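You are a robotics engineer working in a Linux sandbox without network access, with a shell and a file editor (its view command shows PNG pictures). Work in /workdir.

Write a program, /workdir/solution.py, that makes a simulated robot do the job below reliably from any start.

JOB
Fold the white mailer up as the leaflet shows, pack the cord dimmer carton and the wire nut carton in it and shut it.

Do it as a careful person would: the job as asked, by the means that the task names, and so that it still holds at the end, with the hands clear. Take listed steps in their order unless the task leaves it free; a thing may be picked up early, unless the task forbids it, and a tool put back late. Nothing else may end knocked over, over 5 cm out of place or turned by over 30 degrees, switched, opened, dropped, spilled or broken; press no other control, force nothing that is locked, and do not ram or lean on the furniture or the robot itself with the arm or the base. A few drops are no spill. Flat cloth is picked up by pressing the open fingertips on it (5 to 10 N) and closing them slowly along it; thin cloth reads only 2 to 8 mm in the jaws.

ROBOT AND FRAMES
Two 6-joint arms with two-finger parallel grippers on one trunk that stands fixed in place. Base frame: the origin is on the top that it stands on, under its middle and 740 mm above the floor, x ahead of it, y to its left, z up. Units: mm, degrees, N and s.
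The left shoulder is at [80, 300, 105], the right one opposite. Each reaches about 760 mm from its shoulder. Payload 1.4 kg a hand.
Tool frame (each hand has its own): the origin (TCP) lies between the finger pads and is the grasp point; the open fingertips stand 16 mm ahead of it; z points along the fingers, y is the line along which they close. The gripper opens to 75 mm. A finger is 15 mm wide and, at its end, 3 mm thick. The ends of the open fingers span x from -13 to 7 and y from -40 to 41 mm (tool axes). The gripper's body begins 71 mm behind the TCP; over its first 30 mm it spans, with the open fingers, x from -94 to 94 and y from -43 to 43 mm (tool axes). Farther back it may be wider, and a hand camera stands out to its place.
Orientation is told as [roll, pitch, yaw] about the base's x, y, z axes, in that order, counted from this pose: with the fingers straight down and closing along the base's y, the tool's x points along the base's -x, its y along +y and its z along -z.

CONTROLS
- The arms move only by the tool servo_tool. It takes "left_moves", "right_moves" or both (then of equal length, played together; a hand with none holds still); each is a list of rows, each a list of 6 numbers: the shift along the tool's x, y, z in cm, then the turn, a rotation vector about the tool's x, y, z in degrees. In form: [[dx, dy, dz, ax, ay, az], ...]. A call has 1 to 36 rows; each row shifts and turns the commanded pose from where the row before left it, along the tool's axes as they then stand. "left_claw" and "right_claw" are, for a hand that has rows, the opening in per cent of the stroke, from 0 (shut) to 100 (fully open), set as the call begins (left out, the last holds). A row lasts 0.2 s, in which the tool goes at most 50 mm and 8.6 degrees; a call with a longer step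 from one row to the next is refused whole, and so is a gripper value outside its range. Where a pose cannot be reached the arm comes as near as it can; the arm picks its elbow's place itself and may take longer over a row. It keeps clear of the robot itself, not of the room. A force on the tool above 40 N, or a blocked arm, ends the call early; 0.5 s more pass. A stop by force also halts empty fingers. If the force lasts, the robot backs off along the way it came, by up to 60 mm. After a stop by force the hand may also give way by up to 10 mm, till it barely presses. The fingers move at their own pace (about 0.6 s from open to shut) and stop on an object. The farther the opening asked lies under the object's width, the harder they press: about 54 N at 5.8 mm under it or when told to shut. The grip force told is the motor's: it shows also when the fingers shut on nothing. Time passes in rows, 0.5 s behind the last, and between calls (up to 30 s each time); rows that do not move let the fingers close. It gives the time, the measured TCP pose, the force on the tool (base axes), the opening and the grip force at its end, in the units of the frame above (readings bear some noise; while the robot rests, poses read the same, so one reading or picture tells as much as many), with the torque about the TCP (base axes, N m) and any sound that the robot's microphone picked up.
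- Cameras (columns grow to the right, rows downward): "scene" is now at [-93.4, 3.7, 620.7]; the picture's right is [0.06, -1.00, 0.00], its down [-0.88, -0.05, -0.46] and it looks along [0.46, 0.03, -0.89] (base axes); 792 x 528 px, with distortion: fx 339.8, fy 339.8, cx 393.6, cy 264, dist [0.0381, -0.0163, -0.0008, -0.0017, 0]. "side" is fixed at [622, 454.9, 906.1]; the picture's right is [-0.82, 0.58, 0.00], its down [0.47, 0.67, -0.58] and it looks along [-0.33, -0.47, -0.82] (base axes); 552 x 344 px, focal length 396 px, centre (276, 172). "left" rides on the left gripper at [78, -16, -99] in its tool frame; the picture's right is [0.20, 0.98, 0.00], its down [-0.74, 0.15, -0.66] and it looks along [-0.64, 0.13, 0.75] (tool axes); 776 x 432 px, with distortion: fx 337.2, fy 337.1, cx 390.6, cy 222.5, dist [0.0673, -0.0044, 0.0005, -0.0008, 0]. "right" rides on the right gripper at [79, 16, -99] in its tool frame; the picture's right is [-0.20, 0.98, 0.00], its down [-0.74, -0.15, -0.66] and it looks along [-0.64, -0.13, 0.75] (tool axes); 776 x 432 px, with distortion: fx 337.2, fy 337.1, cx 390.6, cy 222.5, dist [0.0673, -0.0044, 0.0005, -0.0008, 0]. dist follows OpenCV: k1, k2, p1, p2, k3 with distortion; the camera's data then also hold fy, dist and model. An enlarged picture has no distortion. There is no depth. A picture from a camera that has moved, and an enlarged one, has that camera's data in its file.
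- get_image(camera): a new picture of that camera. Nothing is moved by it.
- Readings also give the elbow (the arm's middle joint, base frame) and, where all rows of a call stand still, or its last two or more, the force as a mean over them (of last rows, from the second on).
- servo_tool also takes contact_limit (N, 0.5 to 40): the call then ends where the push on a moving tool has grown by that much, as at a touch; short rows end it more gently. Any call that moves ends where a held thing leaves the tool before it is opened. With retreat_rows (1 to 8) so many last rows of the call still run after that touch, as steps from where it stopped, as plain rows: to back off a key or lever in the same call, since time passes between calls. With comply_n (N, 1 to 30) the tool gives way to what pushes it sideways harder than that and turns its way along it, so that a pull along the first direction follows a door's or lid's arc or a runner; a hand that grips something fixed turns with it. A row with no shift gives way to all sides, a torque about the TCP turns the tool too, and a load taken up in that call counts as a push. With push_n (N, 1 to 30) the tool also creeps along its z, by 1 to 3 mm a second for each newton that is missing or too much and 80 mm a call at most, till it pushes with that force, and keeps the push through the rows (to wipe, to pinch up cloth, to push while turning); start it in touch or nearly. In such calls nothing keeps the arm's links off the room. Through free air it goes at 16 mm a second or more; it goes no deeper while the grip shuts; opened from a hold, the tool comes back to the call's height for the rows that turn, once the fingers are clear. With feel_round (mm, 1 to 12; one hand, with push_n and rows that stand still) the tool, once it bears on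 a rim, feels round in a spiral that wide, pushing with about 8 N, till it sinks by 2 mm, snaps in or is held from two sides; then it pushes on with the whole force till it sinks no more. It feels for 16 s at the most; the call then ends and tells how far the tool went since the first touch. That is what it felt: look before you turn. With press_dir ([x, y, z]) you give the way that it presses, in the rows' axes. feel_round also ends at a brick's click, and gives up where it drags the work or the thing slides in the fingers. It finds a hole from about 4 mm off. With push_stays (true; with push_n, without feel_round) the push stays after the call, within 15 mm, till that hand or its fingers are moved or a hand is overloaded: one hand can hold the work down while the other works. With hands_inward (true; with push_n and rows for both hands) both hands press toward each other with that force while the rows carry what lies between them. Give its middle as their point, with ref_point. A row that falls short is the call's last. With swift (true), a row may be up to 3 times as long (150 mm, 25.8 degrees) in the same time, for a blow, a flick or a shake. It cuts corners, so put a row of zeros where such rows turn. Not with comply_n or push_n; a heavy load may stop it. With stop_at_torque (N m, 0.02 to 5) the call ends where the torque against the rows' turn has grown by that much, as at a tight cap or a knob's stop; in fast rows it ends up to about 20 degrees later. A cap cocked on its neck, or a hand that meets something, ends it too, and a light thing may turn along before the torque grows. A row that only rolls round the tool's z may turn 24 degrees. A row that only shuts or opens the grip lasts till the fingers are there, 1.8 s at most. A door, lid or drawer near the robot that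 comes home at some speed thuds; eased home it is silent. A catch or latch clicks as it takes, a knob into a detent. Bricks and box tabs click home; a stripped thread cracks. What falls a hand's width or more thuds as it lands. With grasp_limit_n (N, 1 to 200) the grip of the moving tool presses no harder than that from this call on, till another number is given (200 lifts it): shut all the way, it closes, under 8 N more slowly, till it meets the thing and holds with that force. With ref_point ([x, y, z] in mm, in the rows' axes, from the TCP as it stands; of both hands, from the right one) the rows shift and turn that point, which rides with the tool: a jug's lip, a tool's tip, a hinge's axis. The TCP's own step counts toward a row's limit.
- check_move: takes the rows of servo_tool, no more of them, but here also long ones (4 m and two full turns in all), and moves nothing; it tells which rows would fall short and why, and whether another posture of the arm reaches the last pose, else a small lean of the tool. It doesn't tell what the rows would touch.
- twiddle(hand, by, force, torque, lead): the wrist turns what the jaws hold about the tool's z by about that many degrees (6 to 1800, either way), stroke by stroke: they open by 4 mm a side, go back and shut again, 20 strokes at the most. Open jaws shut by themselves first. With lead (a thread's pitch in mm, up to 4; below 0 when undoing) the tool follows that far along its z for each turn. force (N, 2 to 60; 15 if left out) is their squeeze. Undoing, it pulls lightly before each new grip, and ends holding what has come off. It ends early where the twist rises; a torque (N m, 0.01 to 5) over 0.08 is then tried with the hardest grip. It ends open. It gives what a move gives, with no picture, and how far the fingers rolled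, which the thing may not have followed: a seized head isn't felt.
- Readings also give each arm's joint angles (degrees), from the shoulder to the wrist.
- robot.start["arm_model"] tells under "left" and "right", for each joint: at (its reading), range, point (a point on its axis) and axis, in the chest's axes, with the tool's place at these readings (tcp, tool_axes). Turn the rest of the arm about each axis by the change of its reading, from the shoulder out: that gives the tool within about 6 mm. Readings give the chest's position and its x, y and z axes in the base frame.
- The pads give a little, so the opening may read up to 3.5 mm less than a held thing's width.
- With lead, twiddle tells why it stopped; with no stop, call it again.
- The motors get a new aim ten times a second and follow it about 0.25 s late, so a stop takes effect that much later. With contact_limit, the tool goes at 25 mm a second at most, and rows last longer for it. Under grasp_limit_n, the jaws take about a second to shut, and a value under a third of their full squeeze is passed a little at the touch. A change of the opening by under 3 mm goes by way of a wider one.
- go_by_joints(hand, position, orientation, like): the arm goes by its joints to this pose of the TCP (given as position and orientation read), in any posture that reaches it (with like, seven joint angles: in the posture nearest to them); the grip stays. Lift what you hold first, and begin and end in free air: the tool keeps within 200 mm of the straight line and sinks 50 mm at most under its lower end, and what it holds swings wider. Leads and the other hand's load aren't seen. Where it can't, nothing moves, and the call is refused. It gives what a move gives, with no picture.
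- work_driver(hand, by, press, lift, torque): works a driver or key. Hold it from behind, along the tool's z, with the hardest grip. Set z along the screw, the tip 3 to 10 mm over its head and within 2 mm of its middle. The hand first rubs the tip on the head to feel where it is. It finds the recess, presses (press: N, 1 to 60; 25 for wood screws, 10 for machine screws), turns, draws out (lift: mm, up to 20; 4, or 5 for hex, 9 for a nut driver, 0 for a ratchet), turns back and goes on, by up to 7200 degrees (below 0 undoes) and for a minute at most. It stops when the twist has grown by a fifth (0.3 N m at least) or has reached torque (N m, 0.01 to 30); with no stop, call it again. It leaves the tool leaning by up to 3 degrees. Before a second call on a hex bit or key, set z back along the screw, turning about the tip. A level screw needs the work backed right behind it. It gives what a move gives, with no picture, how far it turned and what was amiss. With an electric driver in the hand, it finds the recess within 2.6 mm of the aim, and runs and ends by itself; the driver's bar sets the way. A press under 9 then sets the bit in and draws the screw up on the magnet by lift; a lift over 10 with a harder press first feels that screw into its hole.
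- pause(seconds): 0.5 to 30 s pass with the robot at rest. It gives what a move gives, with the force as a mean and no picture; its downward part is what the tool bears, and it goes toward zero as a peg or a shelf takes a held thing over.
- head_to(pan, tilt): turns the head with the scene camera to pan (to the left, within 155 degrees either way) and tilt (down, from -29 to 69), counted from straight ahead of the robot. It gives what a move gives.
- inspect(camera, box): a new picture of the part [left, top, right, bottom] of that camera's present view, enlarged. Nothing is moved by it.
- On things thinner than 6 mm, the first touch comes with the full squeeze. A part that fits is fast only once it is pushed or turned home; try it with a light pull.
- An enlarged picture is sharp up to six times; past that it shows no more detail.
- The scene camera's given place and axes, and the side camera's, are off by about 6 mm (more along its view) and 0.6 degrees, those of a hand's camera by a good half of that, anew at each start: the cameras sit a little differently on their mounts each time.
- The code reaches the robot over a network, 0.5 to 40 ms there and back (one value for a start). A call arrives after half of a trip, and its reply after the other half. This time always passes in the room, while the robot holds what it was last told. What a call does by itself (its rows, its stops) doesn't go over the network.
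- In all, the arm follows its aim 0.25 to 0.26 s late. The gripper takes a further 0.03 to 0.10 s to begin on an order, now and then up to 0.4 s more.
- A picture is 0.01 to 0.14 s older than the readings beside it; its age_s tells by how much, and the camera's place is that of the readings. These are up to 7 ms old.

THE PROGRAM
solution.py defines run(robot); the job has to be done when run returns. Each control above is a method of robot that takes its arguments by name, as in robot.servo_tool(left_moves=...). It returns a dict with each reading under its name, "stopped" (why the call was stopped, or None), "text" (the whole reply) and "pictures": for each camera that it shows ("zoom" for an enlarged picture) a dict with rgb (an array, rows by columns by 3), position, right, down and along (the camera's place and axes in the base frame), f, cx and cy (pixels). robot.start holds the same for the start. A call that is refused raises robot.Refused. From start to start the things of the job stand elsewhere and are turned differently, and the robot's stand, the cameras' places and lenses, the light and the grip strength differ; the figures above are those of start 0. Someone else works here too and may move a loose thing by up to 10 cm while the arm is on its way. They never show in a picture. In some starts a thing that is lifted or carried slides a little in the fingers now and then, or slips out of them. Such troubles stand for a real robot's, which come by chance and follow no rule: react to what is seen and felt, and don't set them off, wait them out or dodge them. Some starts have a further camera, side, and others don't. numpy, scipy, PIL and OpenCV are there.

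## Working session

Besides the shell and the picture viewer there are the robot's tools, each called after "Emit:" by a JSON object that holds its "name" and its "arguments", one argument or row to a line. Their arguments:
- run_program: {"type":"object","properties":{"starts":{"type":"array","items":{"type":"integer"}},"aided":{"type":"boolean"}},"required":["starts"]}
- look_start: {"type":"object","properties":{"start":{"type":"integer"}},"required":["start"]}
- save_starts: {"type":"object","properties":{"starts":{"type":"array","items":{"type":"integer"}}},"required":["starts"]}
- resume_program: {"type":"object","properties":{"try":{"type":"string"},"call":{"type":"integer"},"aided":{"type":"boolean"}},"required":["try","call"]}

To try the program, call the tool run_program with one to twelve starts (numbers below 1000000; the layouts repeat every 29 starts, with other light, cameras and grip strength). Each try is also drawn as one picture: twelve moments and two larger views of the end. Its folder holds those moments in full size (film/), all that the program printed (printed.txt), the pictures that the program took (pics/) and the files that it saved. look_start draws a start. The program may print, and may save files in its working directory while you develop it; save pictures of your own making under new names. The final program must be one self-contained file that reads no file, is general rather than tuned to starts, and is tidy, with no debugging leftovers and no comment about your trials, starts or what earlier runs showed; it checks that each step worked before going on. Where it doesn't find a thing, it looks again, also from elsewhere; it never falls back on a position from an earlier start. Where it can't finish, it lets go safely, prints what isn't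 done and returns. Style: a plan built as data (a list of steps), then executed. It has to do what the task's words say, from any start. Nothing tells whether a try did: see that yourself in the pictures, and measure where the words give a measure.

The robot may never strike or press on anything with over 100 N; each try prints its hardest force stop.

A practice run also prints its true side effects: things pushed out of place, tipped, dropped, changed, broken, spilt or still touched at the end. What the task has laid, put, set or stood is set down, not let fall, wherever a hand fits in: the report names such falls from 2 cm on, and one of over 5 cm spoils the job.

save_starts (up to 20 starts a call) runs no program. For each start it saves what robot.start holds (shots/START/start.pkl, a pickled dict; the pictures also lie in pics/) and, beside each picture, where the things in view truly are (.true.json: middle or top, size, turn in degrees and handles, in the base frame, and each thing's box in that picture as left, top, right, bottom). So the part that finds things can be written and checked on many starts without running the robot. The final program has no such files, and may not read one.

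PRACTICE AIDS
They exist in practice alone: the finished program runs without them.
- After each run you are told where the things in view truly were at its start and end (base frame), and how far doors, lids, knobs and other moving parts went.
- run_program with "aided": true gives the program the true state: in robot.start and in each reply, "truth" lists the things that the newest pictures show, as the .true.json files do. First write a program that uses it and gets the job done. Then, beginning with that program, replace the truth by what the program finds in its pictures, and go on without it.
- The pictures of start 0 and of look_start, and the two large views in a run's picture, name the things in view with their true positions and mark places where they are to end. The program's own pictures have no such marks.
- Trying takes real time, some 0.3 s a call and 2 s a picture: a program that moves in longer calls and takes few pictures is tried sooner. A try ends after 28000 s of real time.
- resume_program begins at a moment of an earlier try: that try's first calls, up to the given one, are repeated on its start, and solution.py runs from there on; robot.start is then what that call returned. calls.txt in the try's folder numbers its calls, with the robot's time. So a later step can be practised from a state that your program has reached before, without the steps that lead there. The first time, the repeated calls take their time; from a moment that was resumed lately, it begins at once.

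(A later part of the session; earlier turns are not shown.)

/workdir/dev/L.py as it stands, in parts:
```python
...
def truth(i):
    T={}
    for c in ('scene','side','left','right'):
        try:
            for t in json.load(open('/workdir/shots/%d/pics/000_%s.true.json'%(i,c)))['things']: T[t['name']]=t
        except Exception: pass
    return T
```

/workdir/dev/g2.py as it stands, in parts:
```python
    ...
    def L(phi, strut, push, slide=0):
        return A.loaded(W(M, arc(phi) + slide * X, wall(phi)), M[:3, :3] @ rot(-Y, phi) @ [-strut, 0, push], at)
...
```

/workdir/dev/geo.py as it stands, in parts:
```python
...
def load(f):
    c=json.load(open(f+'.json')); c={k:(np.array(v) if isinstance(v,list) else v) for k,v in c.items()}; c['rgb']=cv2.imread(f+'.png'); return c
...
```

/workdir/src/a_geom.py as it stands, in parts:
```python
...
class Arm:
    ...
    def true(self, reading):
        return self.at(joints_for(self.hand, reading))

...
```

```bash
cd /workdir && for f in dev/g6.py dev/g7.py dev/d.py dev/L.py dev/dry.py dev/x.py dev/y.py; do echo "#### $f"; cat $f; done; cat mk.sh show.py
```

```text
#### dev/g6.py
def wingpose(a, lean=84.3):
    F = flat(0, 0, 180) @ folded({'back': lean, 'right wing': a})['right wing']
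    return F @ pointing([-114.5 - 58, -77 - 28, 1.5], toward(237), toward(327))
def wingjaws(y, lean=84.3):
    F = flat(0, 0, 180) @ folded({'back': lean})['back']
    return F @ pointing([-114.5 - 58, -y, 1.5], toward(252), toward(342))
def flappose(l, f, lean=84.3, t=45, sx=1):
    F = flat(0, 0, 180) @ folded({'back': lean, 'lid': l, 'flap': f})['flap']
    return F @ pointing([-213.6 - 32, -48, 1.5], toward(180 + t), toward(180 + t + 90 * sx))
def wallrest(z): return placed((0, 86, z), leaning(90, 35, 180), (1.5, 1.5, 16))
def tucker(l, f, tilt, lean=84.3, w=50, e=36, off=0, y=-35):
    F = flat(0, 0, 180) @ folded({'back': lean, 'lid': l, 'flap': f})['flap']
    return placed(apply(F, (-213.6 - e, y, -off)), leaning(180, tilt, 90), (1, -w / 2, 16))
def shutter(l, tilt, lean=84.3, w=50, s=60, y=-35):
    F = flat(0, 0, 180) @ folded({'back': lean, 'lid': l})['lid']
    return placed(apply(F, (-114.5 - s, y, 0)), leaning(180, tilt, 90), (1, w / 2, 16))
def pack(g, h, C, N, level):
    T = max((C @ tool((0, 0, 4), s * X) for s in (1, -1)), key=g.arm[h].margin)
    D = N @ tool((-2, 0, 4 + level), SIDE[h] * Y); U = pose(N[:3, :3] @ (-10, 0, 82 - level)) @ D
    g.travel({h: raised(T, 70)}, {h: 75}); g.go(h, T); g.grip(h, 0, 22); rep(g, h, C, 'took'); w = g.width(h)
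    g.go(h, raised(T, 85), pose(N[:3, 1] * 250 * SIDE[h]) @ U, U, carrying=True); rep(g, h, N, 'over')
    g.go(h, raised(D, 45 - level), raised(D, -1), carrying=True, mm=12); rep(g, h, N, 'set')
    g.grip(h, w + 6); g.go(h, raised(D, 45 - level), U, pose(N[:3, 1] * 250 * SIDE[h]) @ U); g.travel({h: PARK[h]})
def wings(g, M):
    N = M @ flat(0, 0, 180); P = lambda h, a: N @ sided(h, wingpose(a)); both = lambda v: {h: v for h in SIDE}
    g.travel({h: backed(P(h, 0), 45) for h in SIDE}, both(36)); g.go_both({h: P(h, 0) for h in SIDE})
    g.play({h: [P(h, 0)] * 3 for h in SIDE}, both(0)); rep(g, 'left', N, 'pinch'); rep(g, 'right', N, 'pinch')
    g.play({h: [P(h, a) for a in np.linspace(6, 45, 7)] for h in SIDE}); rep(g, 'left', N, '45')
    for h in SIDE:
        g.play({h: [P(h, a) for a in np.linspace(52, 107, 9)]}); rep(g, h, N, '107'); g.wait(6)
        g.play({h: [P(h, a) for a in np.linspace(100, 45, 9)]})
    g.go_both({h: P(h, 52) for h in SIDE}); g.play({h: [P(h, 52)] * 2 for h in SIDE}, both(30))
    g.go_both({h: backed(P(h, 52), 50) for h in SIDE}); rep(g, 'left', N, 'let go')
def wings2(g, M):
    N = M @ flat(0, 0, 180); J = lambda h, y: N @ sided(h, wingjaws(y)); both = lambda v: {h: v for h in SIDE}
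    g.travel({h: J(h, 135) for h in SIDE}, both(75)); g.go_both({h: J(h, 52) for h in SIDE}, mm=10); rep(g, 'left', N, 'astride')
    g.play({h: [J(h, 52)] * 3 for h in SIDE}, both(0)); rep(g, 'left', N, 'squeezed'); rep(g, 'right', N, 'squeezed')
    g.play({h: line(J(h, 52), J(h, 135), 10) for h in SIDE}, both(22)); rep(g, 'left', N, 'out')
def cart(g, name):
    t = thing(g, name); return flat(t['centre'][0], t['centre'][1], t['yaw'])
def run(robot):
    g = rig1(robot); checked(robot); M = flat(275, -2, 180); N = M @ flat(0, 0, 180)
    pack(g, 'left', flat(250, 429, 46), N, 3); pack(g, 'right', flat(250, -322, -56), N, 21)
    M = tlook(g); print([(t['name'], t['centre'], t['yaw']) for t in g.reply['truth'] if 'carton' in t['name']])
    wings(g, M); M = tlook(g); snap(g, (300, 0, 80), 240)
    wings2(g, M); g.travel(PARK); M = tlook(g); snap(g, (300, 0, 80), 240)
#### dev/g7.py
TUCK = ((5, 40, 32), (14, 46, 27), (25, 60, 22), (35, 80, 20), (45, 95, 17), (55, 104, 17), (64, 108, 17), (71, 104, 17))
def hold_wall(g, o, N, F=24):
    H = lambda z: N @ sided(o, wallrest(z))
    g.travel({o: pose(N[:3, 1] * SIDE[o] * 25) @ H(95)}, {o: 0}); g.go(o, H(70), H(66)); g.go(o, g.arm[o].loaded(H(66), -F * Z)); rep(g, o, N, 'hold')
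def flap(g, h, N):
    P = lambda l, f: N @ sided(h, flappose(l, f, t=60))
    g.travel({h: backed(P(0, 0), 50)}, {h: 36}); g.go(h, P(0, 0)); g.grip(h, 0); rep(g, h, N, 'pinch')
    g.go(h, P(15, 3), P(30, 8), deg=5); rep(g, h, N, 'lid')
    g.go(h, P(28, 28), P(18, 50), P(8, 70), P(3, 85), deg=6); rep(g, h, N, 'flap')
    g.go(h, P(5, 60), P(9, 42)); g.grip(h, 30, rows=2); g.go(h, backed(P(9, 42), 50)); rep(g, h, N, 'free')
def shut(g, h, N):
    K = [N @ sided(h, tucker(*k)) for k in TUCK]
    T = N @ sided(h, tucker(5, 40, 35, off=16, e=40)); g.travel({h: pose(N[:3, 1] * 100 * SIDE[h]) @ T}, {h: 50}); g.go(h, T)
    for k, T in zip(TUCK, K):
        g.go(h, T, mm=9); rep(g, h, N, k, (1, -25, 16))
        if gap(g.now(h), T)[0] > 16: snap(g, (300, 0, 80), 240); raise Trouble('stuck')
    for l, t in ((71, 17), (76, 5), (85, -3), (96, -5)):
        T = N @ sided(h, shutter(l, t)); g.go(h, T, mm=6); rep(g, h, N, l, (1, 25, 16))
    g.go(h, g.arm[h].loaded(T, -8 * Z, (1, 25, 16))); g.wait(9); rep(g, h, N, 'pressed', (1, 25, 16))
    g.go(h, T, raised(T, 25), mm=5); rep(g, h, N, 'off'); g.go(h, raised(N @ sided(h, shutter(96, 10)), 60))
def run(robot):
    g = rig1(robot); checked(robot); M = flat(281, 3, 181); N = M @ flat(0, 0, 180)
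    pass
    shut(g, 'left', N); g.go('right', raised(g.goal('right'), 50)); g.travel(PARK); g.wait(10); tlook(g); snap(g, (300, 0, 80), 240)
HIDE = ['ear', 'outer', 'inner', 'top']
#### dev/d.py

import pickle, json
np.set_printoptions(precision=1, suppress=True, linewidth=170)
HIDE = []
def thing(g, n):
    for t in g.reply.get('truth') or []:
        if t['name'] == n: return t
def tmailer(g):
    t = thing(g, 'white mailer'); return flat(t['centre'][0], t['centre'][1], t['yaw'] - 90)
def angs(g):
    t = thing(g, 'white mailer')
    return 'M %s ' % (t and (t['centre'], t['yaw'], t['tilt']),) + ' '.join('%s=%.1f' % (''.join(w[:2] for w in t['name'].split()[2:]), t['now']) for t in g.reply.get('truth') or [] if 'now' in t and abs(t['now']) > 2.9 and not any(w in t['name'] for w in HIDE))
def rep(g, h, M, tag='', at=(1, 0, 16)):
    T = inv(M) @ g.now(h); C = inv(M) @ g.goal(h)
    print(tag, 't%.1f' % g.reply['t'], h[0], apply(T, at), 'lag', apply(T, at) - apply(C, at), untwist(pose(R=T[:3, :3] @ C[:3, :3].T))[3:], 'F', M[:3, :3].T @ g.reply[h + '_ft_force'], 'w', g.width(h), g.reply[h + '_grasp_force'], g.reply['stopped'] or '', angs(g))
def rig1(robot):
    g = Rig(robot); c = pickle.load(open('/workdir/state/cal1.pkl', 'rb'))
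    for h in SIDE: g.arm[h].errors = c[h]
    restore(g)
    return g
def zoomat(g, P, size=120, cam='scene'):
    c = g.lastcam = getattr(g, 'lastcam', None) or g.robot.get_image(camera=cam)['pictures'][cam]
    d = np.asarray(P, float) - c['position']; u = c['cx'] + c['f'] * (d @ c['right']) / (d @ c['along']); v = c['cy'] + c['f'] * (d @ c['down']) / (d @ c['along'])
    H, W = c['rgb'].shape[:2]; u = np.clip(u, size / 2, W - size / 2); v = np.clip(v, size / 3, H - size / 3)
    g.robot.inspect(camera=cam, box=[int(u - size / 2), int(v - size / 3), int(u + size / 2), int(v + size / 3)])
_play = Rig.play
def _p(self, *a, **k):
    try: r = _play(self, *a, **k)
    except Trouble:
        print('  TEXT', [l for l in self.reply['text'].split('\n') if 'reach' in l]); raise
    t = [l for l in self.reply['text'].split('\n') if not l.startswith(('t:', 'left_', 'right_', 'chest', 'head', 'truth')) and 'joints allow' not in l]
    t = ' | '.join(t)[:420]
    if t and t != getattr(self, 'lasttext', None): print('  TEXT', t)
    self.lasttext = t
    return r
Rig.play = _p

import glob, os, time
def key(r): return (round(r['t'], 1),) + tuple(np.round(r['left_position'], 0)) + tuple(np.round(r['right_position'], 0))
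def restore(g):
    if g.reply['t'] == 0: return
    for f in sorted(glob.glob('/workdir/runs/*/aims.pkl'), reverse=True):
        try: d = pickle.load(open(f, 'rb'))
        except Exception: continue
        for k, v in d.items():
            if abs(k[0] - g.reply['t']) < 3 and np.allclose(k[1:], key(g.reply)[1:], atol=1.1):
                best = min(d, key=lambda k: abs(k[0] - g.reply['t']) + np.abs(np.subtract(k[1:], key(g.reply)[1:])).sum())
                g.aim = d[best]; print('restored', f, best[0]); return
    print('NOT restored')
_aims = {}; _log = []
_play2 = Rig.play
def _p2(self, *a, **k):
    r = _play2(self, *a, **k); _log.append((dict(self.aim), {n: v for n, v in self.reply.items() if n not in ('pictures', 'text', 'truth')})); pickle.dump(_log, open('log.pkl', 'wb')); _aims[key(self.reply)] = dict(self.aim); pickle.dump(_aims, open('aims.pkl', 'wb')); return r
Rig.play = _p2
_wait = Rig.wait
def _w(self, s):
    _wait(self, s); _aims[key(self.reply)] = dict(self.aim); pickle.dump(_aims, open('aims.pkl', 'wb'))
Rig.wait = _w
def snap(g, P=(280, 0, 60), size=330):
    zoomat(g, P, size)
    try: g.robot.get_image(camera='side')
    except Exception: pass
def tlook(g):
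    g.reply = dict(g.reply, truth=g.robot.get_image(camera='scene')['truth']); print('LOOK t%.1f' % g.reply['t'], angs(g)); return tmailer(g)

def checked(robot):
    st = robot.servo_tool
    def f(**k):
        r = robot.check_move(**{n: v for n, v in k.items() if n.endswith('_moves')})
        if 'short' in r['text'] and not r['text'].startswith('All'): print('  CHECK', r['text'][:400].replace('\n', ' | '))
        return st(**k)
    robot.servo_tool = f
#### dev/L.py
import pickle,json,glob,time,os
for f in sorted(glob.glob('/workdir/src/[a-f]_*.py')): exec(open(f).read())
np.set_printoptions(precision=2,suppress=True,linewidth=200)
def stack(M,ang): return np.array([M@F for F in folded(ang).values()])
def overlay(view,camera,frames,good=None,sc=1):
    im=view.rgb[...,::-1].astype('u1').copy(); im[view.free<.5]//=2
    im=cv2.resize(im,None,fx=sc,fy=sc)
    panel,points,out=open_rims(camera[:3,3],frames); uv=view.project(each(frames[panel],points),camera)
    for p in uv: cv2.circle(im,tuple(((p+.5)*sc*16-8).astype(int)),16,(0,0,255),-1,shift=4)
    return im
def montage(ims,n):
    H=max(i.shape[0] for i in ims);W=max(i.shape[1] for i in ims)
    ims=[np.pad(i,((0,H-i.shape[0]),(0,W-i.shape[1]),(0,0))) for i in ims]
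    while len(ims)%n: ims.append(ims[0]*0)
    cv2.imwrite('/workdir/pics/t.png',np.vstack([np.hstack(ims[k:k+n]) for k in range(0,len(ims),n)]))
def truth(i):
    T={}
    for c in ('scene','side','left','right'):
        try:
            for t in json.load(open('/workdir/shots/%d/pics/000_%s.true.json'%(i,c)))['things']: T[t['name']]=t
        except Exception: pass
    return T
#### dev/dry.py
# usage: python3 dev/dry.py RUN  (dry-runs solution.py kinematically from the end state of RUN)
import sys, pickle, os, numpy as np, runpy
from scipy.spatial.transform import Rotation
log = pickle.load(open('/workdir/runs/%s/log.pkl' % sys.argv[1], 'rb'))
aim, last = log[int(sys.argv[2]) if len(sys.argv) > 2 else -1]
os.makedirs('/tmp/dry', exist_ok=True); os.chdir('/tmp/dry')
S = runpy.run_path('/workdir/solution.py'); S = S['run'].__globals__
class Fake:
    class Refused(Exception): pass
    def __init__(s):
        s.T = {h: aim[h].copy() for h in aim}; s.w = {h: last[h + '_width'] for h in aim}; s.t = last['t']; s.n = 0; s.start = s.rep(); s.low = {}
    def rep(s):
        r = dict(t=s.t, stopped=None, text='', truth=[], pictures={})
        for h, T in s.T.items():
            r[h + '_position'] = T[:3, 3]; r[h + '_orientation'] = Rotation.from_matrix(T[:3, :3] @ np.diag([-1., 1, -1])).as_euler('xyz', degrees=True)
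            r[h + '_width'] = s.w[h]; r[h + '_ft_force'] = np.zeros(3); r[h + '_grasp_force'] = 57
        return r
    def servo_tool(s, **k):
        for h in s.T:
            for row in k.get(h + '_moves', []):
                assert np.linalg.norm(row[:3]) <= 5.001 and np.linalg.norm(row[3:]) <= 8.601, ('row too long', row)
                s.T[h] = s.T[h] @ S['twist'](np.array(row) * [10, 10, 10, 1, 1, 1])
            if h + '_claw' in k: s.w[h] = max(2.2, k[h + '_claw'] * .75)
        s.t += .5 + .2 * max(len(k.get(h + '_moves', [])) for h in s.T); s.n += 1
        return s.rep()
    def check_move(s, **k): return dict(text='All')
    def pause(s, seconds): s.t += seconds; return s.rep()
S['thing'] = lambda g, n: None
S['snap'] = lambda *a, **k: None; S['rep'] = lambda *a, **k: None; S['angs'] = lambda g: ''; S['restore'] = lambda g: None
S['tmailer'] = S['tlook'] = lambda g: S['flat'](*S.get('DRYM', (284, -3, 180)))
low = []
pl = S['Rig'].play
def play(self, paths, *a, **k):
    import traceback
    for h, p in paths.items():
        m = [self.arm[h].margin(T) for T in p]; i = int(np.argmin(m))
        if m[i] < 4:
            fr = [f for f in traceback.extract_stack() if f.filename.endswith('solution.py') and f.name not in ('go', 'travel', 'go_both', 'grip')][-1]
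            print('margin %.1f' % m[i], h, i, len(p), self.arm[h].joints(p[i]).round(), fr.name, fr.line[:110])
    return pl(self, paths, *a, **k)
S['Rig'].play = play
f = Fake(); S['run'](f); print('dry ok', f.n, 'calls', round(f.t - last['t']), 's')
#### dev/x.py
def lidgrip(lean):
    return flat(0, 0, 180) @ folded({'back': lean})['back'] @ pointing([-114.5 - 42, -66, 1.5], toward(250), toward(340))
def side(g, h, M, lean):
    o = OTHER[h]; N = M @ flat(0, 0, 180); W = lambda k, w=0: N @ sided(h, worker(*k, w)); H = lambda a: N @ sided(o, lidgrip(a))
    near = turn(apply(backed(H(lean), 68), TIP), Z, 10 * SIDE[o]) @ backed(H(lean), 68)
    g.travel({o: near, h: W((250, 60, 55, 0, -12))}, {o: 50, h: 0}); g.go_both({o: H(lean), h: W((240, 6, 55, 0, -12))}); g.grip(o, 0); rep(g, o, N, 'grip')
    tilt = N @ turn((0, -88 * SIDE[h], 0), X * SIDE[h], 5) @ inv(N)
    g.go(o, H(max(lean, 84))); g.go(o, raised(tilt @ H(max(lean, 84)), 3)); rep(g, o, N, 'tilt')
    g.go(h, W((197, 5, 55, 0, -12)), mm=10)
    g.go(o, H(max(lean, 84)), g.arm[o].loaded(H(max(lean, 84)), -18 * Z), mm=10); rep(g, o, N, 'press')
    g.go(h, *[W(k) for k in RAISE], mm=12); rep(g, h, N, 'raised')
    g.go(h, W(RAISE[-1], 50), width=50, mm=9)
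    g.go(h, *[W(k, 50) for k in OVER], mm=12); rep(g, h, N, 'over')
    g.go(o, g.arm[o].loaded(H(91), -12 * Z - 2.5 * N[:3, 0])); rep(g, o, N, 'upright')
    g.go(h, *[W(k, 50) for k in DOWN], mm=12); rep(g, h, N, 'down')
    g.go(h, W((59, 20, 0, 41, 9), 32), width=32, mm=8); rep(g, h, N, 'light')
    g.go(h, W((80, 20, 0, 41, 9), 10), width=0); g.wait(1); rep(g, h, N, 'squeeze'); snap(g)
    g.grip(h, 30); g.go(h, backed(g.goal(h), 70)); tlook(g)
    g.go(o, H(88)); g.grip(o, 44); g.go(o, backed(H(88), 73))
DRYM = (280, -3, 183)
def run(robot):
    g = rig1(robot); checked(robot); M = tlook(g)
    side(g, 'right', M, 63.5); g.travel(PARK); M = tlook(g)
#### dev/y.py
def home(g, h, M):
    N = M @ flat(0, 0, 180); P = lambda z: N @ sided(h, placed((0, 83.5, z), leaning(180, 18, 90), (1.5, 0, 16)))
    g.go(h, P(100), width=0, grasp_limit_n=200); g.go(h, P(69))
    for F in (12, 24):
        g.go(h, g.arm[h].loaded(P(66), -F * Z)); rep(g, h, N, F)
    g.go(h, P(66), P(100))
def finish(g, h, M):
    o = OTHER[h]; N = M @ flat(0, 0, 180); W = lambda k, w=0: N @ sided(h, worker(*k, w)); H = lambda a: N @ sided(o, lidgrip(a))
    g.go(h, W((80, 21, 0, 39, 9), 10), width=0, grasp_limit_n=200); rep(g, h, N, 'squeeze')
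    g.grip(h, 0, 8 if h == 'right' else 13, 2)
    for z in (16, 12, 8):
        g.go(h, W((80, z, 0, 39, 9), 10), mm=3); rep(g, h, N, z)
    g.go(h, W((80, 14, 0, 39, 9), 10), width=30, grasp_limit_n=200); rep(g, h, N, 'open'); g.go(h, backed(g.goal(h), 75)); tlook(g)
    home(g, h, M)
    g.go(o, H(88)); g.grip(o, 44); g.go(o, backed(H(88), 73)); g.travel(PARK)
def side(g, h, M, lean):
    o = OTHER[h]; N = M @ flat(0, 0, 180); W = lambda k, w=0: N @ sided(h, worker(*k, w)); H = lambda a: N @ sided(o, lidgrip(a))
    near = turn(apply(backed(H(lean), 68), TIP), Z, 10 * SIDE[o]) @ backed(H(lean), 68)
    g.travel({o: near, h: W((250, 60, 55, 0, -12))}, {o: 50, h: 0}); g.go_both({o: H(lean), h: W((240, 6, 55, 0, -12))}); g.grip(o, 0); rep(g, o, N, 'grip')
    tilt = N @ turn((0, -88 * SIDE[h], 0), X * SIDE[h], 5) @ inv(N)
    g.go(o, H(max(lean, 84))); g.go(o, raised(tilt @ H(max(lean, 84)), 3)); rep(g, o, N, 'tilt')
    g.go(h, W((197, 5, 55, 0, -12)), mm=10)
    g.go(o, H(max(lean, 84)), g.arm[o].loaded(H(max(lean, 84)), -18 * Z), mm=10); rep(g, o, N, 'press')
    g.go(h, *[W(k) for k in RAISE[:2]], mm=12); rep(g, h, N, 'raising')
    g.go(h, *[W(k) for k in RAISE[2:]], mm=12); rep(g, h, N, 'raised')
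    g.go(h, W(RAISE[-1], 50), width=50, mm=9)
    g.go(h, *[W(k, 50) for k in OVER], mm=12); rep(g, h, N, 'over')
    g.go(o, g.arm[o].loaded(H(91), -12 * Z - 2.5 * N[:3, 0])); rep(g, o, N, 'upright')
    g.go(h, *[W(k, 50) for k in DOWN], mm=12); rep(g, h, N, 'down')
    g.go(h, W((59, 20, 0, 41, 9), 32), width=32, mm=8); rep(g, h, N, 'light')
    finish(g, h, M)
DRYM = (280, -3, 183)
def run(robot):
    g = rig1(robot); checked(robot); finish(g, 'right', flat(280, -3, 183)); M = tlook(g)
    side(g, 'left', M, 83); tlook(g); snap(g, (285, 0, 40), 200)
#!/bin/bash
cd /workdir; cat "$@" > solution.py; python3 -m py_compile solution.py
import sys,cv2,numpy as np
# usage: show.py ncols scale files...
n=int(sys.argv[1]); sc=float(sys.argv[2]); ims=[]
for f in sys.argv[3:]:
    i=cv2.imread(f); i=cv2.resize(i,None,fx=sc,fy=sc,interpolation=cv2.INTER_AREA)
    cv2.putText(i,f.split('/')[-1][:-4],(4,14),0,0.5,(0,255,0),1); ims.append(i)
H=max(i.shape[0] for i in ims);W=max(i.shape[1] for i in ims)
ims=[np.pad(i,((0,H-i.shape[0]),(0,W-i.shape[1]),(0,0))) for i in ims]
while len(ims)%n: ims.append(ims[0]*0)
cv2.imwrite('/workdir/pics/t.png',np.vstack([np.hstack(ims[k:k+n]) for k in range(0,len(ims),n)]))
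```

```bash
cd /workdir && cat dev/sim.py; ls runs | tail -30; ls runs/064_start1 runs/064_start1/film | head -60
```

```text
for f in ('a_geom','b_rig','c_card'): exec(open('/workdir/src/%s.py'%f).read())
from scipy.spatial import ConvexHull, cKDTree
import itertools
np.set_printoptions(precision=1,suppress=True,linewidth=170)
def box(x0,x1,y0,y1,z0,z1): return np.array(list(itertools.product((x0,x1),(y0,y1),(z0,z1))),float)
def cyl(a,b,r,n=10):
    a,b=np.array(a,float),np.array(b,float); t=unit(b-a); u=unit(np.cross(t,[.3,.5,.81])); v=np.cross(t,u)
    return np.array([p+r*(np.cos(k)*u+np.sin(k)*v) for p in (a,b) for k in np.arange(n)*2*np.pi/n])
FING=[[(7,16,2),(-4,16,2),(7,-12,7),(-29,-12,7)],[(7,-12,7),(-29,-12,7),(7,-42,17),(-56,-42,17)],[(7,-42,17),(-56,-42,17),(7,-60,26),(-96,-58,26)]]
def parts(h,w):
    P={}
    for s,n in ((1,'f+'),(-1,'f-')):
        for k,F in enumerate(FING): P[n+str(k)]=np.array([(x,s*(w/2+y),z) for x,z,t in F for y in (0,t)],float)
    P['body']=box(-96,7,-43,43,-90,-62); P['wrist']=cyl((-44,0,-90),(-44,0,-195),31)
    cy=-16*SIDE[h]; P['stalk']=cyl((0,0,-105),(80,cy,-108),7,6); P['cam']=cyl((74,cy+1,-95),(94,cy-3,-118),17,8)
    return P
def sample(V,d):
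    H=ConvexHull(V); out=[]
    for s in H.simplices:
        a,b,c=V[s]; n=int(max(np.linalg.norm(b-a),np.linalg.norm(c-a),np.linalg.norm(c-b))/d)+1
        out+=[a+(b-a)*i/n+(c-a)*j/n for i in range(n+1) for j in range(n+1-i)]
    out=np.array(out); _,i=np.unique(np.round(out/(d*.8)),axis=0,return_index=True)
    return np.vstack([V,out[i]])
_c={}
def cloud(h,w):
    k=(h,round(w))
    if k not in _c:
        P=parts(h,w); S={n:sample(V,3.5 if n[-1]=='0' else 7) for n,V in P.items()}
        _c[k]=(np.vstack(list(S.values())),np.array([n for n,v in S.items() for _ in v]))
    return _c[k]
def armpts(h,T):
    F=links(h,joints_for(h,T)); o=[f[:3,3] for f in F]
    return np.vstack([np.linspace(o[1],o[2],10),np.linspace(o[2],o[3],10),np.linspace(o[3],o[4],4),apply(F[3],np.linspace((0,0,74),(-75,0,80),5)),apply(F[3],np.linspace((-40,0,20),(-60,0,-20),2))])
PL={}
for n,(_,_,_,o) in PANELS.items():
    o=np.array(o,float); E=ConvexHull(o).equations; PL[n]=E
def pdist(n,F,P):
    q=apply(inv(F),P); d=(q[:,:2]@PL[n][:,:2].T+PL[n][:,2]).max(1); z=abs(q[:,2]-1.5)-1.5
    return np.where((d>0)&(z>0),np.hypot(d,z),np.maximum(d,z))
def clear(h,T,w,M,ang,skip=(),tips=(),other=None):
    """smallest clearances: dict name->(mm,part). tips: panels that the finger ends may touch"""
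    P,N=cloud(h,w); tipm=(P[:,2]>-13); P=apply(T,P); out={}; A=armpts(h,T)
    for n,F in folded(ang).items():
        if n in skip: continue
        d=pdist(n,M@F,P)
        if n in tips: d=d+tipm*50
        i=d.argmin(); out[n]=(d[i],N[i]); da=pdist(n,M@F,A).min()-36
        if da<d[i]: out[n]=(da,'arm')
    z=P[:,2]+tipm*50; i=z.argmin(); out['table']=(z[i],N[i])
    Q=np.vstack([P,A]); r=np.r_[np.zeros(len(P)),np.full(len(A),36)]
    out['mast']=((np.hypot(Q[:,0]+np.maximum(Q[:,2]-60,0)*.15,Q[:,1])-np.where(Q[:,2]<90,50,22)-r).min()-15,'')
    out['joints']=(Arm(h).margin(T),'')
    if other is not None:
        oh='left' if h=='right' else 'right'; P2=apply(other[0],cloud(oh,other[1])[0][::2]); A2=armpts(oh,other[0])
        t=cKDTree(P2); out['hand']=(min(t.query(P[::3])[0].min(),t.query(A)[0].min()-36,cKDTree(P).query(A2)[0].min()-36,cKDTree(A).query(A2)[0].min()-80)-10,'')
    return out
def worst(c,n=3): return ' '.join('%s:%.0f%s'%(k,v[0],'/'+v[1] if v[1] else '') for k,v in sorted(c.items(),key=lambda kv:kv[1][0])[:n])
def shapes(M,ang,hands):
    S=[]
    for n,F in folded(ang).items():
        o=np.array(PANELS[n][3],float); S.append((apply(M@F,np.vstack([np.c_[o,np.full(len(o),z)] for z in (0,3)])),(235,235,235)))
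    for h,(T,w) in hands.items():
        col=(220,130,90) if h=='left' else (90,120,230)
        S+=[(apply(T,V),col) for V in parts(h,w).values()]
        o=[f[:3,3] for f in links(h,joints_for(h,T))]; S+=[(cyl(o[k],o[k+1],28),col) for k in (1,2,3)]; S.append((cyl(*apply(links(h,joints_for(h,T))[3],[(0,0,74),(-95,0,74)]),30),col))
    S.append((cyl((0,0,0),(0,0,60),50),(90,90,90))); S.append((cyl((0,0,60),(-40,0,330),18),(90,90,90)))
    return S
def render(S,az,el,c,sc=1.0,size=(420,340)):
    W,H=size; d=-np.array([np.cos(np.radians(el))*np.cos(np.radians(az)),np.cos(np.radians(el))*np.sin(np.radians(az)),np.sin(np.radians(el))]); r=unit(np.cross(d,Z)); u=np.cross(d,r); R=np.array([r,u,d])
    img=np.full((H,W,3),(120,160,190),'u1'); zb=np.full((H,W),1e9); yy,xx=np.mgrid[:H,:W]
    for V,col in S:
        q=(V-c)@R.T*sc+[W/2,H/2,0]; Hh=ConvexHull(q)
        for s,e in zip(Hh.simplices,Hh.equations):
            if e[2]>-1e-3: continue
            m=np.zeros((H,W),'u1'); cv2.fillConvexPoly(m,(q[s,:2]*16).astype('i4'),1,shift=4); m=m>0
            z=np.clip(-(e[0]*xx[m]+e[1]*yy[m]+e[3])/e[2],q[s,2].min(),q[s,2].max()); ok=z<zb[m]; i=(yy[m][ok],xx[m][ok]); zb[i]=z[ok]; img[i]=np.array(col)*(0.45+0.55*abs(e[:3]@unit([.4,.6,.7])))
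    g=cv2.morphologyEx(np.minimum(zb,2000).astype('f4'),cv2.MORPH_GRADIENT,np.ones((2,2))); img[g>8]=0
    return img
def sheet(scenes,views=((0,5),(90,5),(180,89)),c=(290,0,80),sc=0.8,size=(420,340)):
    cv2.imwrite('/workdir/pics/t.png',np.vstack([np.hstack([render(shapes(*s),a,e,np.array(c),sc,size) for a,e in views]) for s in scenes]))
def frame(point, back, side, at=(1,0,16)):
    z=-unit(back); x=unit(np.asarray(side,float)-z*(z@side)); R=np.column_stack([x,np.cross(z,x),z]); return pose(np.asarray(point,float)-R@at,R)
def scan(h,seq,M,**k):
    """seq: (T,w,ang[,M[,other]])"""
    out={}
    for i,s in enumerate(seq):
        kk=dict(k)
        if len(s)>4: kk['other']=s[4]
        c=clear(h,s[0],s[1],s[3] if len(s)>3 and s[3] is not None else M,s[2],**kk)
        for n,v in c.items():
            if n not in out or v[0]<out[n][0]: out[n]=(v[0],v[1]+'@%d'%i)
    return out
def marg(h,Ts): return min(Arm(h).margin(T) for T in Ts)
def S(a): return np.sin(np.radians(a))
def C(a): return np.cos(np.radians(a))
def search(f,lo,hi,n=150,seed=0,x0=None):
    """f(x)->dict of clearances; maximise a soft minimum"""
    rng=np.random.default_rng(seed); lo,hi=np.array(lo,float),np.array(hi,float)
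    def sc(x):
        c=f(x); v=np.array([a[0] for a in c.values()]); return -4*np.log(np.exp(-np.clip(v,-100,40)/4).sum()),c
    best=(-1e9,None,None)
    for k in range(n):
        if k==0 and x0 is not None: x=np.array(x0,float)
        elif k<n/3 and (x0 is None or k%2): x=rng.uniform(lo,hi)
        else: x=np.clip(best[1]+rng.normal(size=len(lo))*(hi-lo)*rng.choice([.04,.1,.2])*(rng.random(len(lo))<.6),lo,hi)
        s,c=sc(x)
        if s>best[0]: best=(s,x,c)
    print(best[1],worst(best[2],5)); return best[1]
def D(a): return np.array([C(a),S(a),0])
def merge(**k): return {p+'.'+n:v for p,c in k.items() for n,v in c.items()}
TIP=np.array([(x,y,16) for x in (-4,7) for y in (-2,2)],float)
def axes(az,tilt,spin):
    """tool leaning `tilt` toward azimuth az; x would point to azimuth spin if it stood upright"""
    return rot(D(az+90),tilt)@np.column_stack([D(spin),D(spin-90),-Z])
def poke(point,normal,R):
    P=TIP@R.T; mid=P.mean(0); return pose(np.asarray(point,float)-mid+normal*((mid-P)@normal).max(),R)
036_start30
036_start59
037_start1
038_start1
039_start1
040_start1
041_start1
042_start1
043_start1
044_start1
045_start1
046_start1
047_start1
048_start1
049_start1
050_start1
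051_start1
052_start1
053_start1
054_start1
055_start1
056_start1
057_start1
058_start1
059_start1
060_start1
061_start1
062_start1
063_start1
064_start1
runs/064_start1:
aims.pkl
calls.txt
film
film.png
log.pkl
pics
printed.txt
solution.py

runs/064_start1/film:
00_422s.png
01_422s.png
02_440s.png
03_440s.png
04_467s.png
05_467s.png
06_484s.png
07_484s.png
08_484s.png
09_484s.png
10_484s.png
11_484s.png
```

View /workdir/start0/pics/000_scene.png

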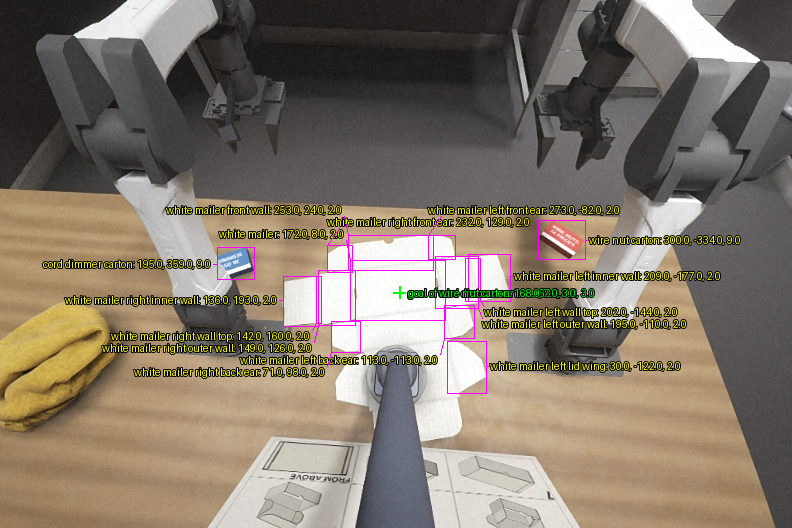

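View /workdir/runs/064_start1/film.png

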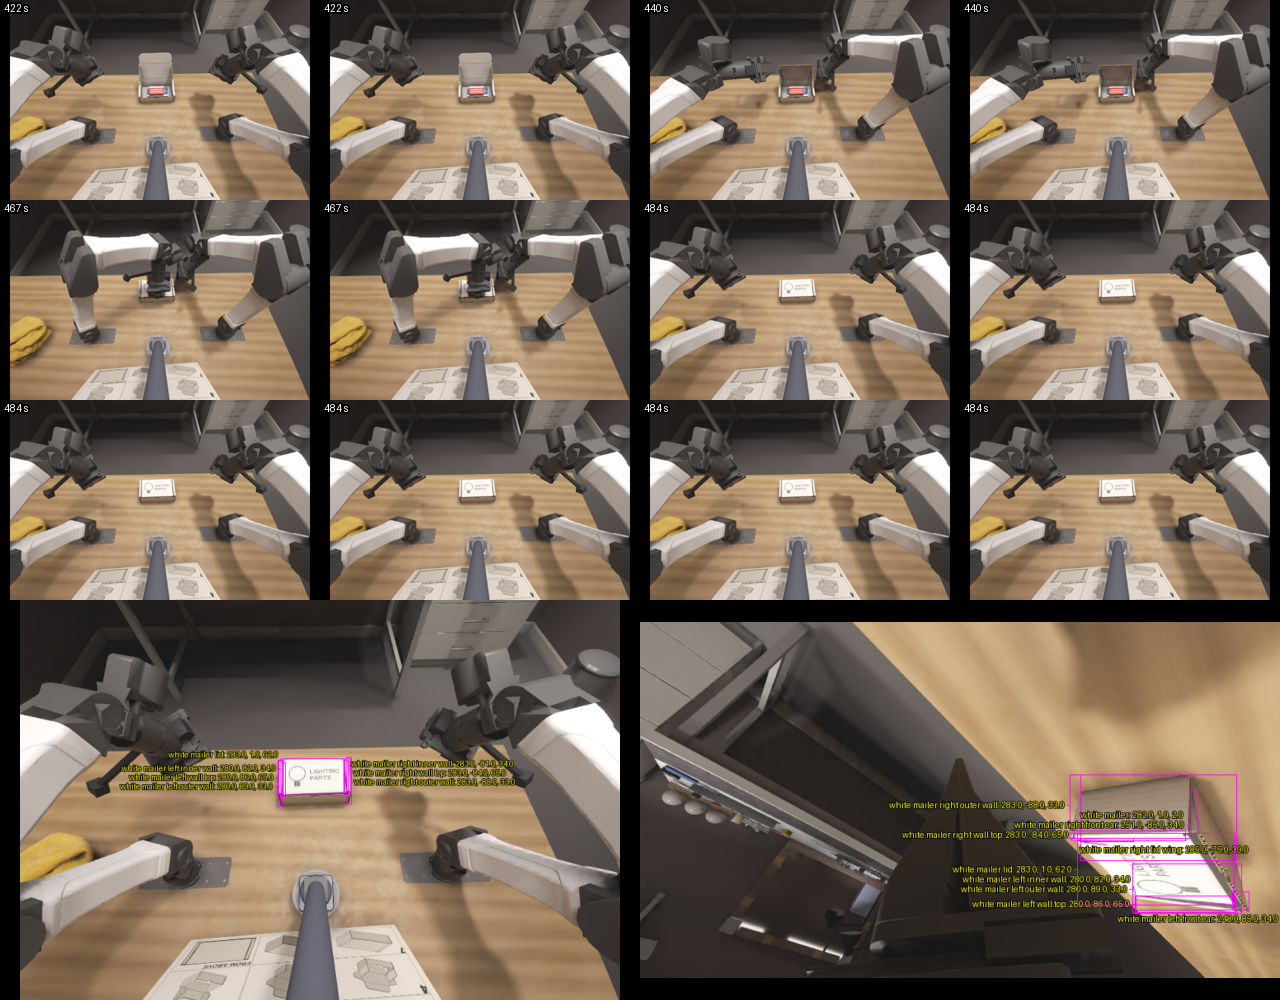

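```bash
cd /workdir && cat dev/v2.py dev/v3.py dev/v4.py; python3 - <<'E'
import json
for i in (0,):
    d=json.load(open('shots/%d/pics/000_scene.true.json'%i))
    for t in d['things']: print(t)
E
cat runs/064_start1/calls.txt | tail -5; head -5 runs/064_start1/calls.txt
```

```text
exec(open('/workdir/dev/L.py').read())
ims=[]
for i in range(29):
    s=pickle.load(open('shots/%d/start.pkl'%i,'rb')); t0=time.time(); v=View(s['pictures']['scene'],s)
    sc,M=search(v,v.card(),card_faces({}),flat(250,50,0),range(0,360,6),380,6)
    x,cov,panel,on=trace(v,lambda x:(v.pose,stack(M@flat(*x),{})),(15,15,5),(8,4,2)); M=M@flat(*x)
    t=truth(i)['white mailer']; print(i,'%.2f'%sc,M[:2,3]-t['centre'][:2],'%.1f'%(yaw_of(M)-t['yaw']+90),on.sum(),len(on),'%.1fs'%(time.time()-t0))
    if i in (0,7,9,20): ims.append(overlay(v,v.pose,stack(M,{})))
montage(ims,2)
exec(open('/workdir/dev/L.py').read())
log=pickle.load(open('runs/060_start1/log.pkl','rb')); ims=[]
for run in ('015_start1','015_start30'):
    D=pickle.load(open('runs/%s/cal.pkl'%run,'rb'))
    arms={h:Arm(h) for h in SIDE}; C=Calibration(arms); C.blanks.append([296,7,5]); t0=time.time()
    for name,r,p,tr in D:
        if 'tips' in name: continue
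        v=View(p,r,name); n=len(C.sightings); C.add(v)
        if len(C.sightings)==n:
            sc,B=search(v, v.card(), card_faces({}), flat(296,7,5), range(-8, 9, 2), 60, 4); print('rejected',name,sc,B[:2,3],yaw_of(B)); ims.append(overlay(v,v.pose,stack(B,{}),sc=.5))
    print(time.time()-t0); print(C.solve(),time.time()-t0,C.scene,C.blanks); print(arms['left'].errors,arms['right'].errors)
    print(np.array([abs(w@untwist(inv(flat(*C.blanks[k])@seen)@C.camera(v))).max() for v,k,seen,w in C.sightings]).round(1))
    def tips(): return {h:np.array([apply(inv(flat(*C.blanks[0]))@arms[h].true(a[h]),TIP) for a,_ in log if abs(a[h][1,3])<200]) for h in SIDE}
    ref=tips(); S=list(C.sightings); rng=np.random.default_rng(0)
    for n in (5,9,14):
        e=[]
        for k in range(4):
            C.sightings=S[:2]+[s for h in SIDE for s in [[s for s in S if s[0].camera==h][i] for i in rng.permutation(17)[:n]]]; C.solve(); t=tips()
            e+=[np.sqrt(((t[h]-ref[h])**2).mean(0)) for h in SIDE]
        print(n,np.mean(e,0),np.max(e,0))
montage(ims,4)
exec(open('/workdir/dev/L.py').read())
for i in (0,1,6,10,19,20,22,-1):
    t=truth(max(i,0))['white mailer']; B=flat(*t['centre'][:2],t['yaw']-90) if i>=0 else flat(265,0,30)
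    for h in SIDE:
        t0=time.time(); a=Arm(h); V=viewpoints(a,parked(h,45),parked(OTHER[h],45),B,6 if i>=0 else 10,0)
        P=[parked(h,45)]+V+[parked(h,45)]; path=[T for A,B_ in zip(P,P[1:]) for T in a.between(A,B_)]
        print(i,h,len(V),'%.1fs'%(time.time()-t0),'rows',len(path),'low %.0f room %.0f'%(min(apply(T,HAND)[:,2].min() for T in path),min(a.room(T) for T in path)),np.ptp([a.joints(T) for T in V],axis=0).round())
print(joints_for('left',parked('left')),Arm('left').room(parked('left')))
# carton grasps
for i in range(29):
    T=truth(i); o=[]
    for h,n in (('left','cord dimmer carton'),('right','wire nut carton')):
        C=flat(*T[n]['centre'][:2],T[n]['yaw']); o.append([int(max(Arm(h).room(C@tool((0,0,4),s*X,(s*l,0))) for s in (1,-1))) for l in (0,-12,-24)])
    print(i,o,end='; ')
{'name': 'white mailer', 'centre': [172.0, 8.0, 2.0], 'size': [176.0, 103.0, 3.0], 'yaw': 101.0, 'tilt': 0, 'foot_top_z': [0.0, 3.0], 'box': [350, 260, 445, 320]}
{'name': 'cord dimmer carton', 'centre': [195.0, 359.0, 9.0], 'size': [110.0, 50.0, 18.0], 'yaw': -64.0, 'tilt': 0, 'foot_top_z': [0.0, 18.0], 'box': [217, 247, 254, 279]}
{'name': 'white mailer inside', 'top': [168.0, 7.0, 3.0], 'size': [132.0, 76.0], 'yaw': 101.0}
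{'name': 'wire nut carton', 'centre': [300.0, -334.0, 9.0], 'size': [75.0, 48.0, 18.0], 'yaw': -130.0, 'tilt': 0, 'foot_top_z': [0.0, 18.0], 'box': [538, 220, 585, 259]}
{'name': 'white mailer left inner wall', 'centre': [209.0, -177.0, 2.0], 'handles': [[213.0, -200.0, 2.0]], 'moves': 'turns', 'axis': [-0.98, -0.19, 0.0], 'pivot': [203.0, -147.0, 2.0], 'now': -0.0, 'shut_open': [90.0, 0.0], 'box': [468, 254, 510, 301]}
{'name': 'white mailer right front ear', 'centre': [232.0, 129.0, 2.0], 'handles': [[225.0, 145.0, 2.0]], 'moves': 'turns', 'axis': [0.98, 0.19, 0.0], 'pivot': [238.0, 108.0, 2.0], 'now': -0.0, 'shut_open': [90.0, 0.0], 'box': [327, 245, 352, 272]}
{'name': 'white mailer left wall top', 'centre': [202.0, -144.0, 2.0], 'moves': 'turns', 'axis': [-0.98, -0.19, 0.0], 'pivot': [201.0, -140.0, 2.0], 'now': -0.0, 'shut_open': [90.0, 0.0], 'box': [465, 258, 480, 301]}
{'name': 'white mailer left front ear', 'centre': [273.0, -82.0, 2.0], 'handles': [[273.0, -99.0, 2.0]], 'moves': 'turns', 'axis': [-0.98, -0.19, 0.0], 'pivot': [271.0, -59.0, 2.0], 'now': -0.0, 'shut_open': [90.0, 0.0], 'box': [428, 235, 455, 259]}
{'name': 'white mailer left outer wall', 'centre': [195.0, -110.0, 2.0], 'moves': 'turns', 'axis': [-0.98, -0.19, 0.0], 'pivot': [189.0, -79.0, 2.0], 'now': -0.0, 'shut_open': [90.0, 0.0], 'box': [435, 256, 478, 308]}
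{'name': 'white mailer right inner wall', 'centre': [136.0, 193.0, 2.0], 'handles': [[131.0, 216.0, 2.0]], 'moves': 'turns', 'axis': [0.98, 0.19, 0.0], 'pivot': [142.0, 163.0, 2.0], 'now': -0.0, 'shut_open': [90.0, 0.0], 'box': [283, 276, 318, 326]}
{'name': 'white mailer right wall top', 'centre': [142.0, 160.0, 2.0], 'moves': 'turns', 'axis': [0.98, 0.19, 0.0], 'pivot': [143.0, 157.0, 2.0], 'now': -0.0, 'shut_open': [90.0, 0.0], 'box': [316, 276, 321, 323]}
{'name': 'white mailer right outer wall', 'centre': [149.0, 126.0, 2.0], 'moves': 'turns', 'axis': [0.98, 0.19, 0.0], 'pivot': [155.0, 95.0, 2.0], 'now': -0.0, 'shut_open': [90.0, 0.0], 'box': [318, 270, 355, 325]}
{'name': 'white mailer front wall', 'centre': [253.0, 24.0, 2.0], 'moves': 'turns', 'axis': [0.19, -0.98, 0.0], 'pivot': [223.0, 18.0, 2.0], 'now': 0.0, 'shut_open': [90.0, 0.0], 'box': [348, 235, 433, 270]}
{'name': 'white mailer left back ear', 'centre': [113.0, -113.0, 2.0], 'handles': [[120.0, -129.0, 2.0]], 'moves': 'turns', 'axis': [-0.98, -0.19, 0.0], 'pivot': [106.0, -91.0, 2.0], 'now': 0.0, 'shut_open': [90.0, 0.0], 'box': [444, 305, 474, 338]}
{'name': 'white mailer right back ear', 'centre': [71.0, 98.0, 2.0], 'handles': [[72.0, 115.0, 2.0]], 'moves': 'turns', 'axis': [0.98, 0.19, 0.0], 'pivot': [74.0, 75.0, 2.0], 'now': 0.0, 'shut_open': [90.0, 0.0], 'box': [331, 321, 360, 352]}
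{'name': 'white mailer left lid wing', 'centre': [30.0, -122.0, 2.0], 'handles': [[25.0, -146.0, 2.0]], 'moves': 'turns', 'axis': [-0.98, -0.19, 0.0], 'pivot': [27.0, -99.0, 2.0], 'now': 0.0, 'shut_open': [90.0, 0.0], 'box': [447, 341, 486, 393]}
339 484.3 s pause
340 484.3 s get_image
341 484.3 s get_image
342 484.4 s inspect
343 484.4 s get_image
1 2.6 s servo_tool
2 3.7 s servo_tool
3 5.1 s servo_tool
4 6.4 s servo_tool
5 7.1 s servo_tool
```

```bash
cd /workdir && cat > /tmp/lay.py <<'E'
exec(open('/workdir/dev/L.py').read())
for i in range(29):
    T=truth(i); s=pickle.load(open('shots/%d/start.pkl'%i,'rb'))
    o='%2d '%i
    for n in ('white mailer','cord dimmer carton','wire nut carton'):
        t=T[n]; o+='%4d %4d %4d | '%(*t['centre'][:2],t['yaw']-(90 if 'mailer' in n else 0))
    o+=' '.join('%s(%d,%d)'%(n[:8],*t['centre'][:2]) for n,t in T.items() if 'mailer' not in n and 'carton' not in n and 'centre' in t)
    print(o, np.round(s['left_position']),np.round(s['left_orientation']),np.round(s['right_position']),np.round(s['right_orientation']),s['head pan, tilt'],'side' in s['pictures'])
E
python3 /tmp/lay.py; python3 show.py 5 0.4 $(for i in $(seq 0 28); do echo shots/$i/pics/000_scene.png; done)
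```

```text
 0  172    8   11 |  195  359  -64 |  300 -334 -130 |  [398. 298. 138.] [-0.  0.  0.] [ 399. -299.  131.] [ 0. -0. -0.] [3.2, 62.3] True
 1  296    7    5 |  250  429   46 |  250 -322  -56 | yellow t(50,578) [246. 488. 131.] [0. 0. 0.] [ 399. -298.  130.] [ 0. -0. -0.] [-1.2, 61.6] True
 2  205  102   30 |  257  592  -60 |  238 -100  -57 |  [399. 298. 119.] [-0. -0.  0.] [ 398. -298.  131.] [ 0.  0. -0.] [19.9, 56.4] True
 3  398 -248  -94 |  732 -126  -37 |  155  -43  110 |  [396. 299. 131.] [0. 0. 0.] [ 400. -298.  130.] [ 0. -0. -0.] [-26.1, 53.9] True
 4  190  166   11 |  276  486  127 |  237 -121 -156 | yellow t(0,728) [159. 540. 137.] [0. 0. 0.] [ 399. -298.  131.] [ 0. -0. -0.] [17.0, 63.2] True
 5  183   28  -22 |  253  387  160 |  284 -208  105 |  [398. 298. 138.] [-0.  0.  0.] [ 398. -298.  130.] [ 0. -0. -0.] [8.4, 57.5] True
 6  203  211  -25 |  197  614  -37 |  231  -83  -51 |  [400. 298. 115.] [ 0. -0.  0.] [ 398. -298.  131.] [ 0. -0. -0.] [35.8, 68.1] True
 7  182   76   20 |  128  428  136 |  297 -189  -60 | yellow t(0,628) white li(52,875) blue lin(-48,850) [ 83. 570. 112.] [0. 0. 0.] [ 399. -298.  131.] [ 0. -0. -0.] [24.4, 68.6] True
 8  220  127   28 |  178  535   16 |  188 -189  -55 |  [397. 298. 132.] [-0.  0.  0.] [ 398. -298.  131.] [ 0.  0. -0.] [23.2, 56.9] True
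 9  219  157  -14 |  123  517   40 |  137 -177  100 |  [398. 298. 128.] [-0. -0.  0.] [ 399. -298.  131.] [ 0. -0. -0.] [23.1, 68.8] True
10  248  226   17 |   95  529   -2 |  146  -73  -99 |  [400. 298. 114.] [-0. -0.  0.] [ 397. -298.  132.] [ 0.  0. -0.] [35.2, 65.1] True
11  235  112   16 |  197  456   62 |  151 -174    1 | yellow t(0,678) [158. 539. 124.] [0. 0. 0.] [ 398. -298.  131.] [ 0.  0. -0.] [34.5, 66.1] True
12  211  200  -20 |  249  598  -29 |   15 -128  114 |  [398. 298. 129.] [-0. -0.  0.] [ 399. -298.  131.] [ 0. -0. -0.] [23.4, 68.8] True
13  189   37    7 |  259  339 -106 |  172 -449 -173 |  [399. 298. 129.] [-0. -0.  0.] [ 198. -533.  128.] [-0.  0. -0.] [-11.2, 66.0] True
14  244  172   16 |  138  615  -59 |   94 -107 -158 |  [399. 298. 118.] [-0. -0.  0.] [ 397. -298.  131.] [ 0.  0. -0.] [32.5, 65.2] True
15  185  115    7 |  249  452 -180 |  162 -177   97 | yellow t(0,678) white li(52,925) blue lin(-48,900) [187. 626. 121.] [0. 0. 0.] [ 399. -298.  130.] [ 0. -0. -0.] [22.8, 66.9] True
16  266  175   15 |  130  449  -89 |  192 -209  134 |  [398. 298. 132.] [-0.  0.  0.] [ 398. -298.  131.] [ 0. -0. -0.] [17.7, 66.0] True
17  250   75  -20 |  162  519 -173 |   70 -132  -11 |  [400. 297. 110.] [-0. -0.  0.] [ 398. -298.  131.] [ 0. -0. -0.] [26.2, 63.1] True
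18  217  197   13 |  206  557   18 |  123 -123    1 |  [400. 298. 114.] [-0. -0.  0.] [ 398. -298.  131.] [ 0.  0. -0.] [36.1, 59.7] True
19  148   27   18 |  155  464    4 |  250 -235 -167 |  [397. 298. 131.] [-0.  0.  0.] [ 398. -298.  131.] [ 0. -0. -0.] [23.3, 68.4] True
20  236  218   27 |   53  573  159 |  241  -60   50 |  [400. 298. 114.] [-0. -0.  0.] [ 398. -298.  131.] [ 0.  0. -0.] [43.2, 68.6] True
21  253  135  -30 |  122  525 -145 |  161 -159  114 |  [399. 298. 132.] [-0. -0.  0.] [ 397. -298.  132.] [ 0.  0. -0.] [18.2, 58.5] True
22  200  -68   21 |  230  364   42 |  180 -417  -84 | yellow t(50,528) [399. 298. 128.] [-0. -0.  0.] [ 214. -512.  131.] [-0.  0. -0.] [-6.2, 65.5] True
23  194   94   35 |  275  500  148 |  189 -220   80 | yellow t(0,678) white li(52,925) [160. 539. 135.] [0. 0. 0.] [ 398. -298.  131.] [ 0.  0. -0.] [18.9, 54.5] True
24  316   48  -23 |  223  492 -128 |  204 -222  119 | yellow t(50,678) [205. 519. 131.] [0. 0. 0.] [ 398. -298.  131.] [ 0. -0. -0.] [21.3, 68.8] True
25  176  101  -22 |  262  555  -66 |  188 -155 -165 |  [400. 297. 116.] [-0. -0.  0.] [ 397. -298.  131.] [ 0.  0. -0.] [30.1, 54.6] True
26  217  127   15 |  159  532   47 |  200 -116  110 |  [399. 298. 121.] [-0. -0.  0.] [ 398. -298.  131.] [ 0. -0. -0.] [34.0, 63.4] True
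27  267  138   -8 |  170  648 -107 |  123  -71  157 |  [399. 298. 132.] [-0. -0.  0.] [ 398. -298.  131.] [ 0.  0. -0.] [40.9, 60.6] True
28  248  207  -32 |  266  563 -130 |  136  -90 -134 |  [400. 298. 119.] [-0. -0.  0.] [ 399. -298.  131.] [ 0. -0. -0.] [23.9, 56.6] True
```

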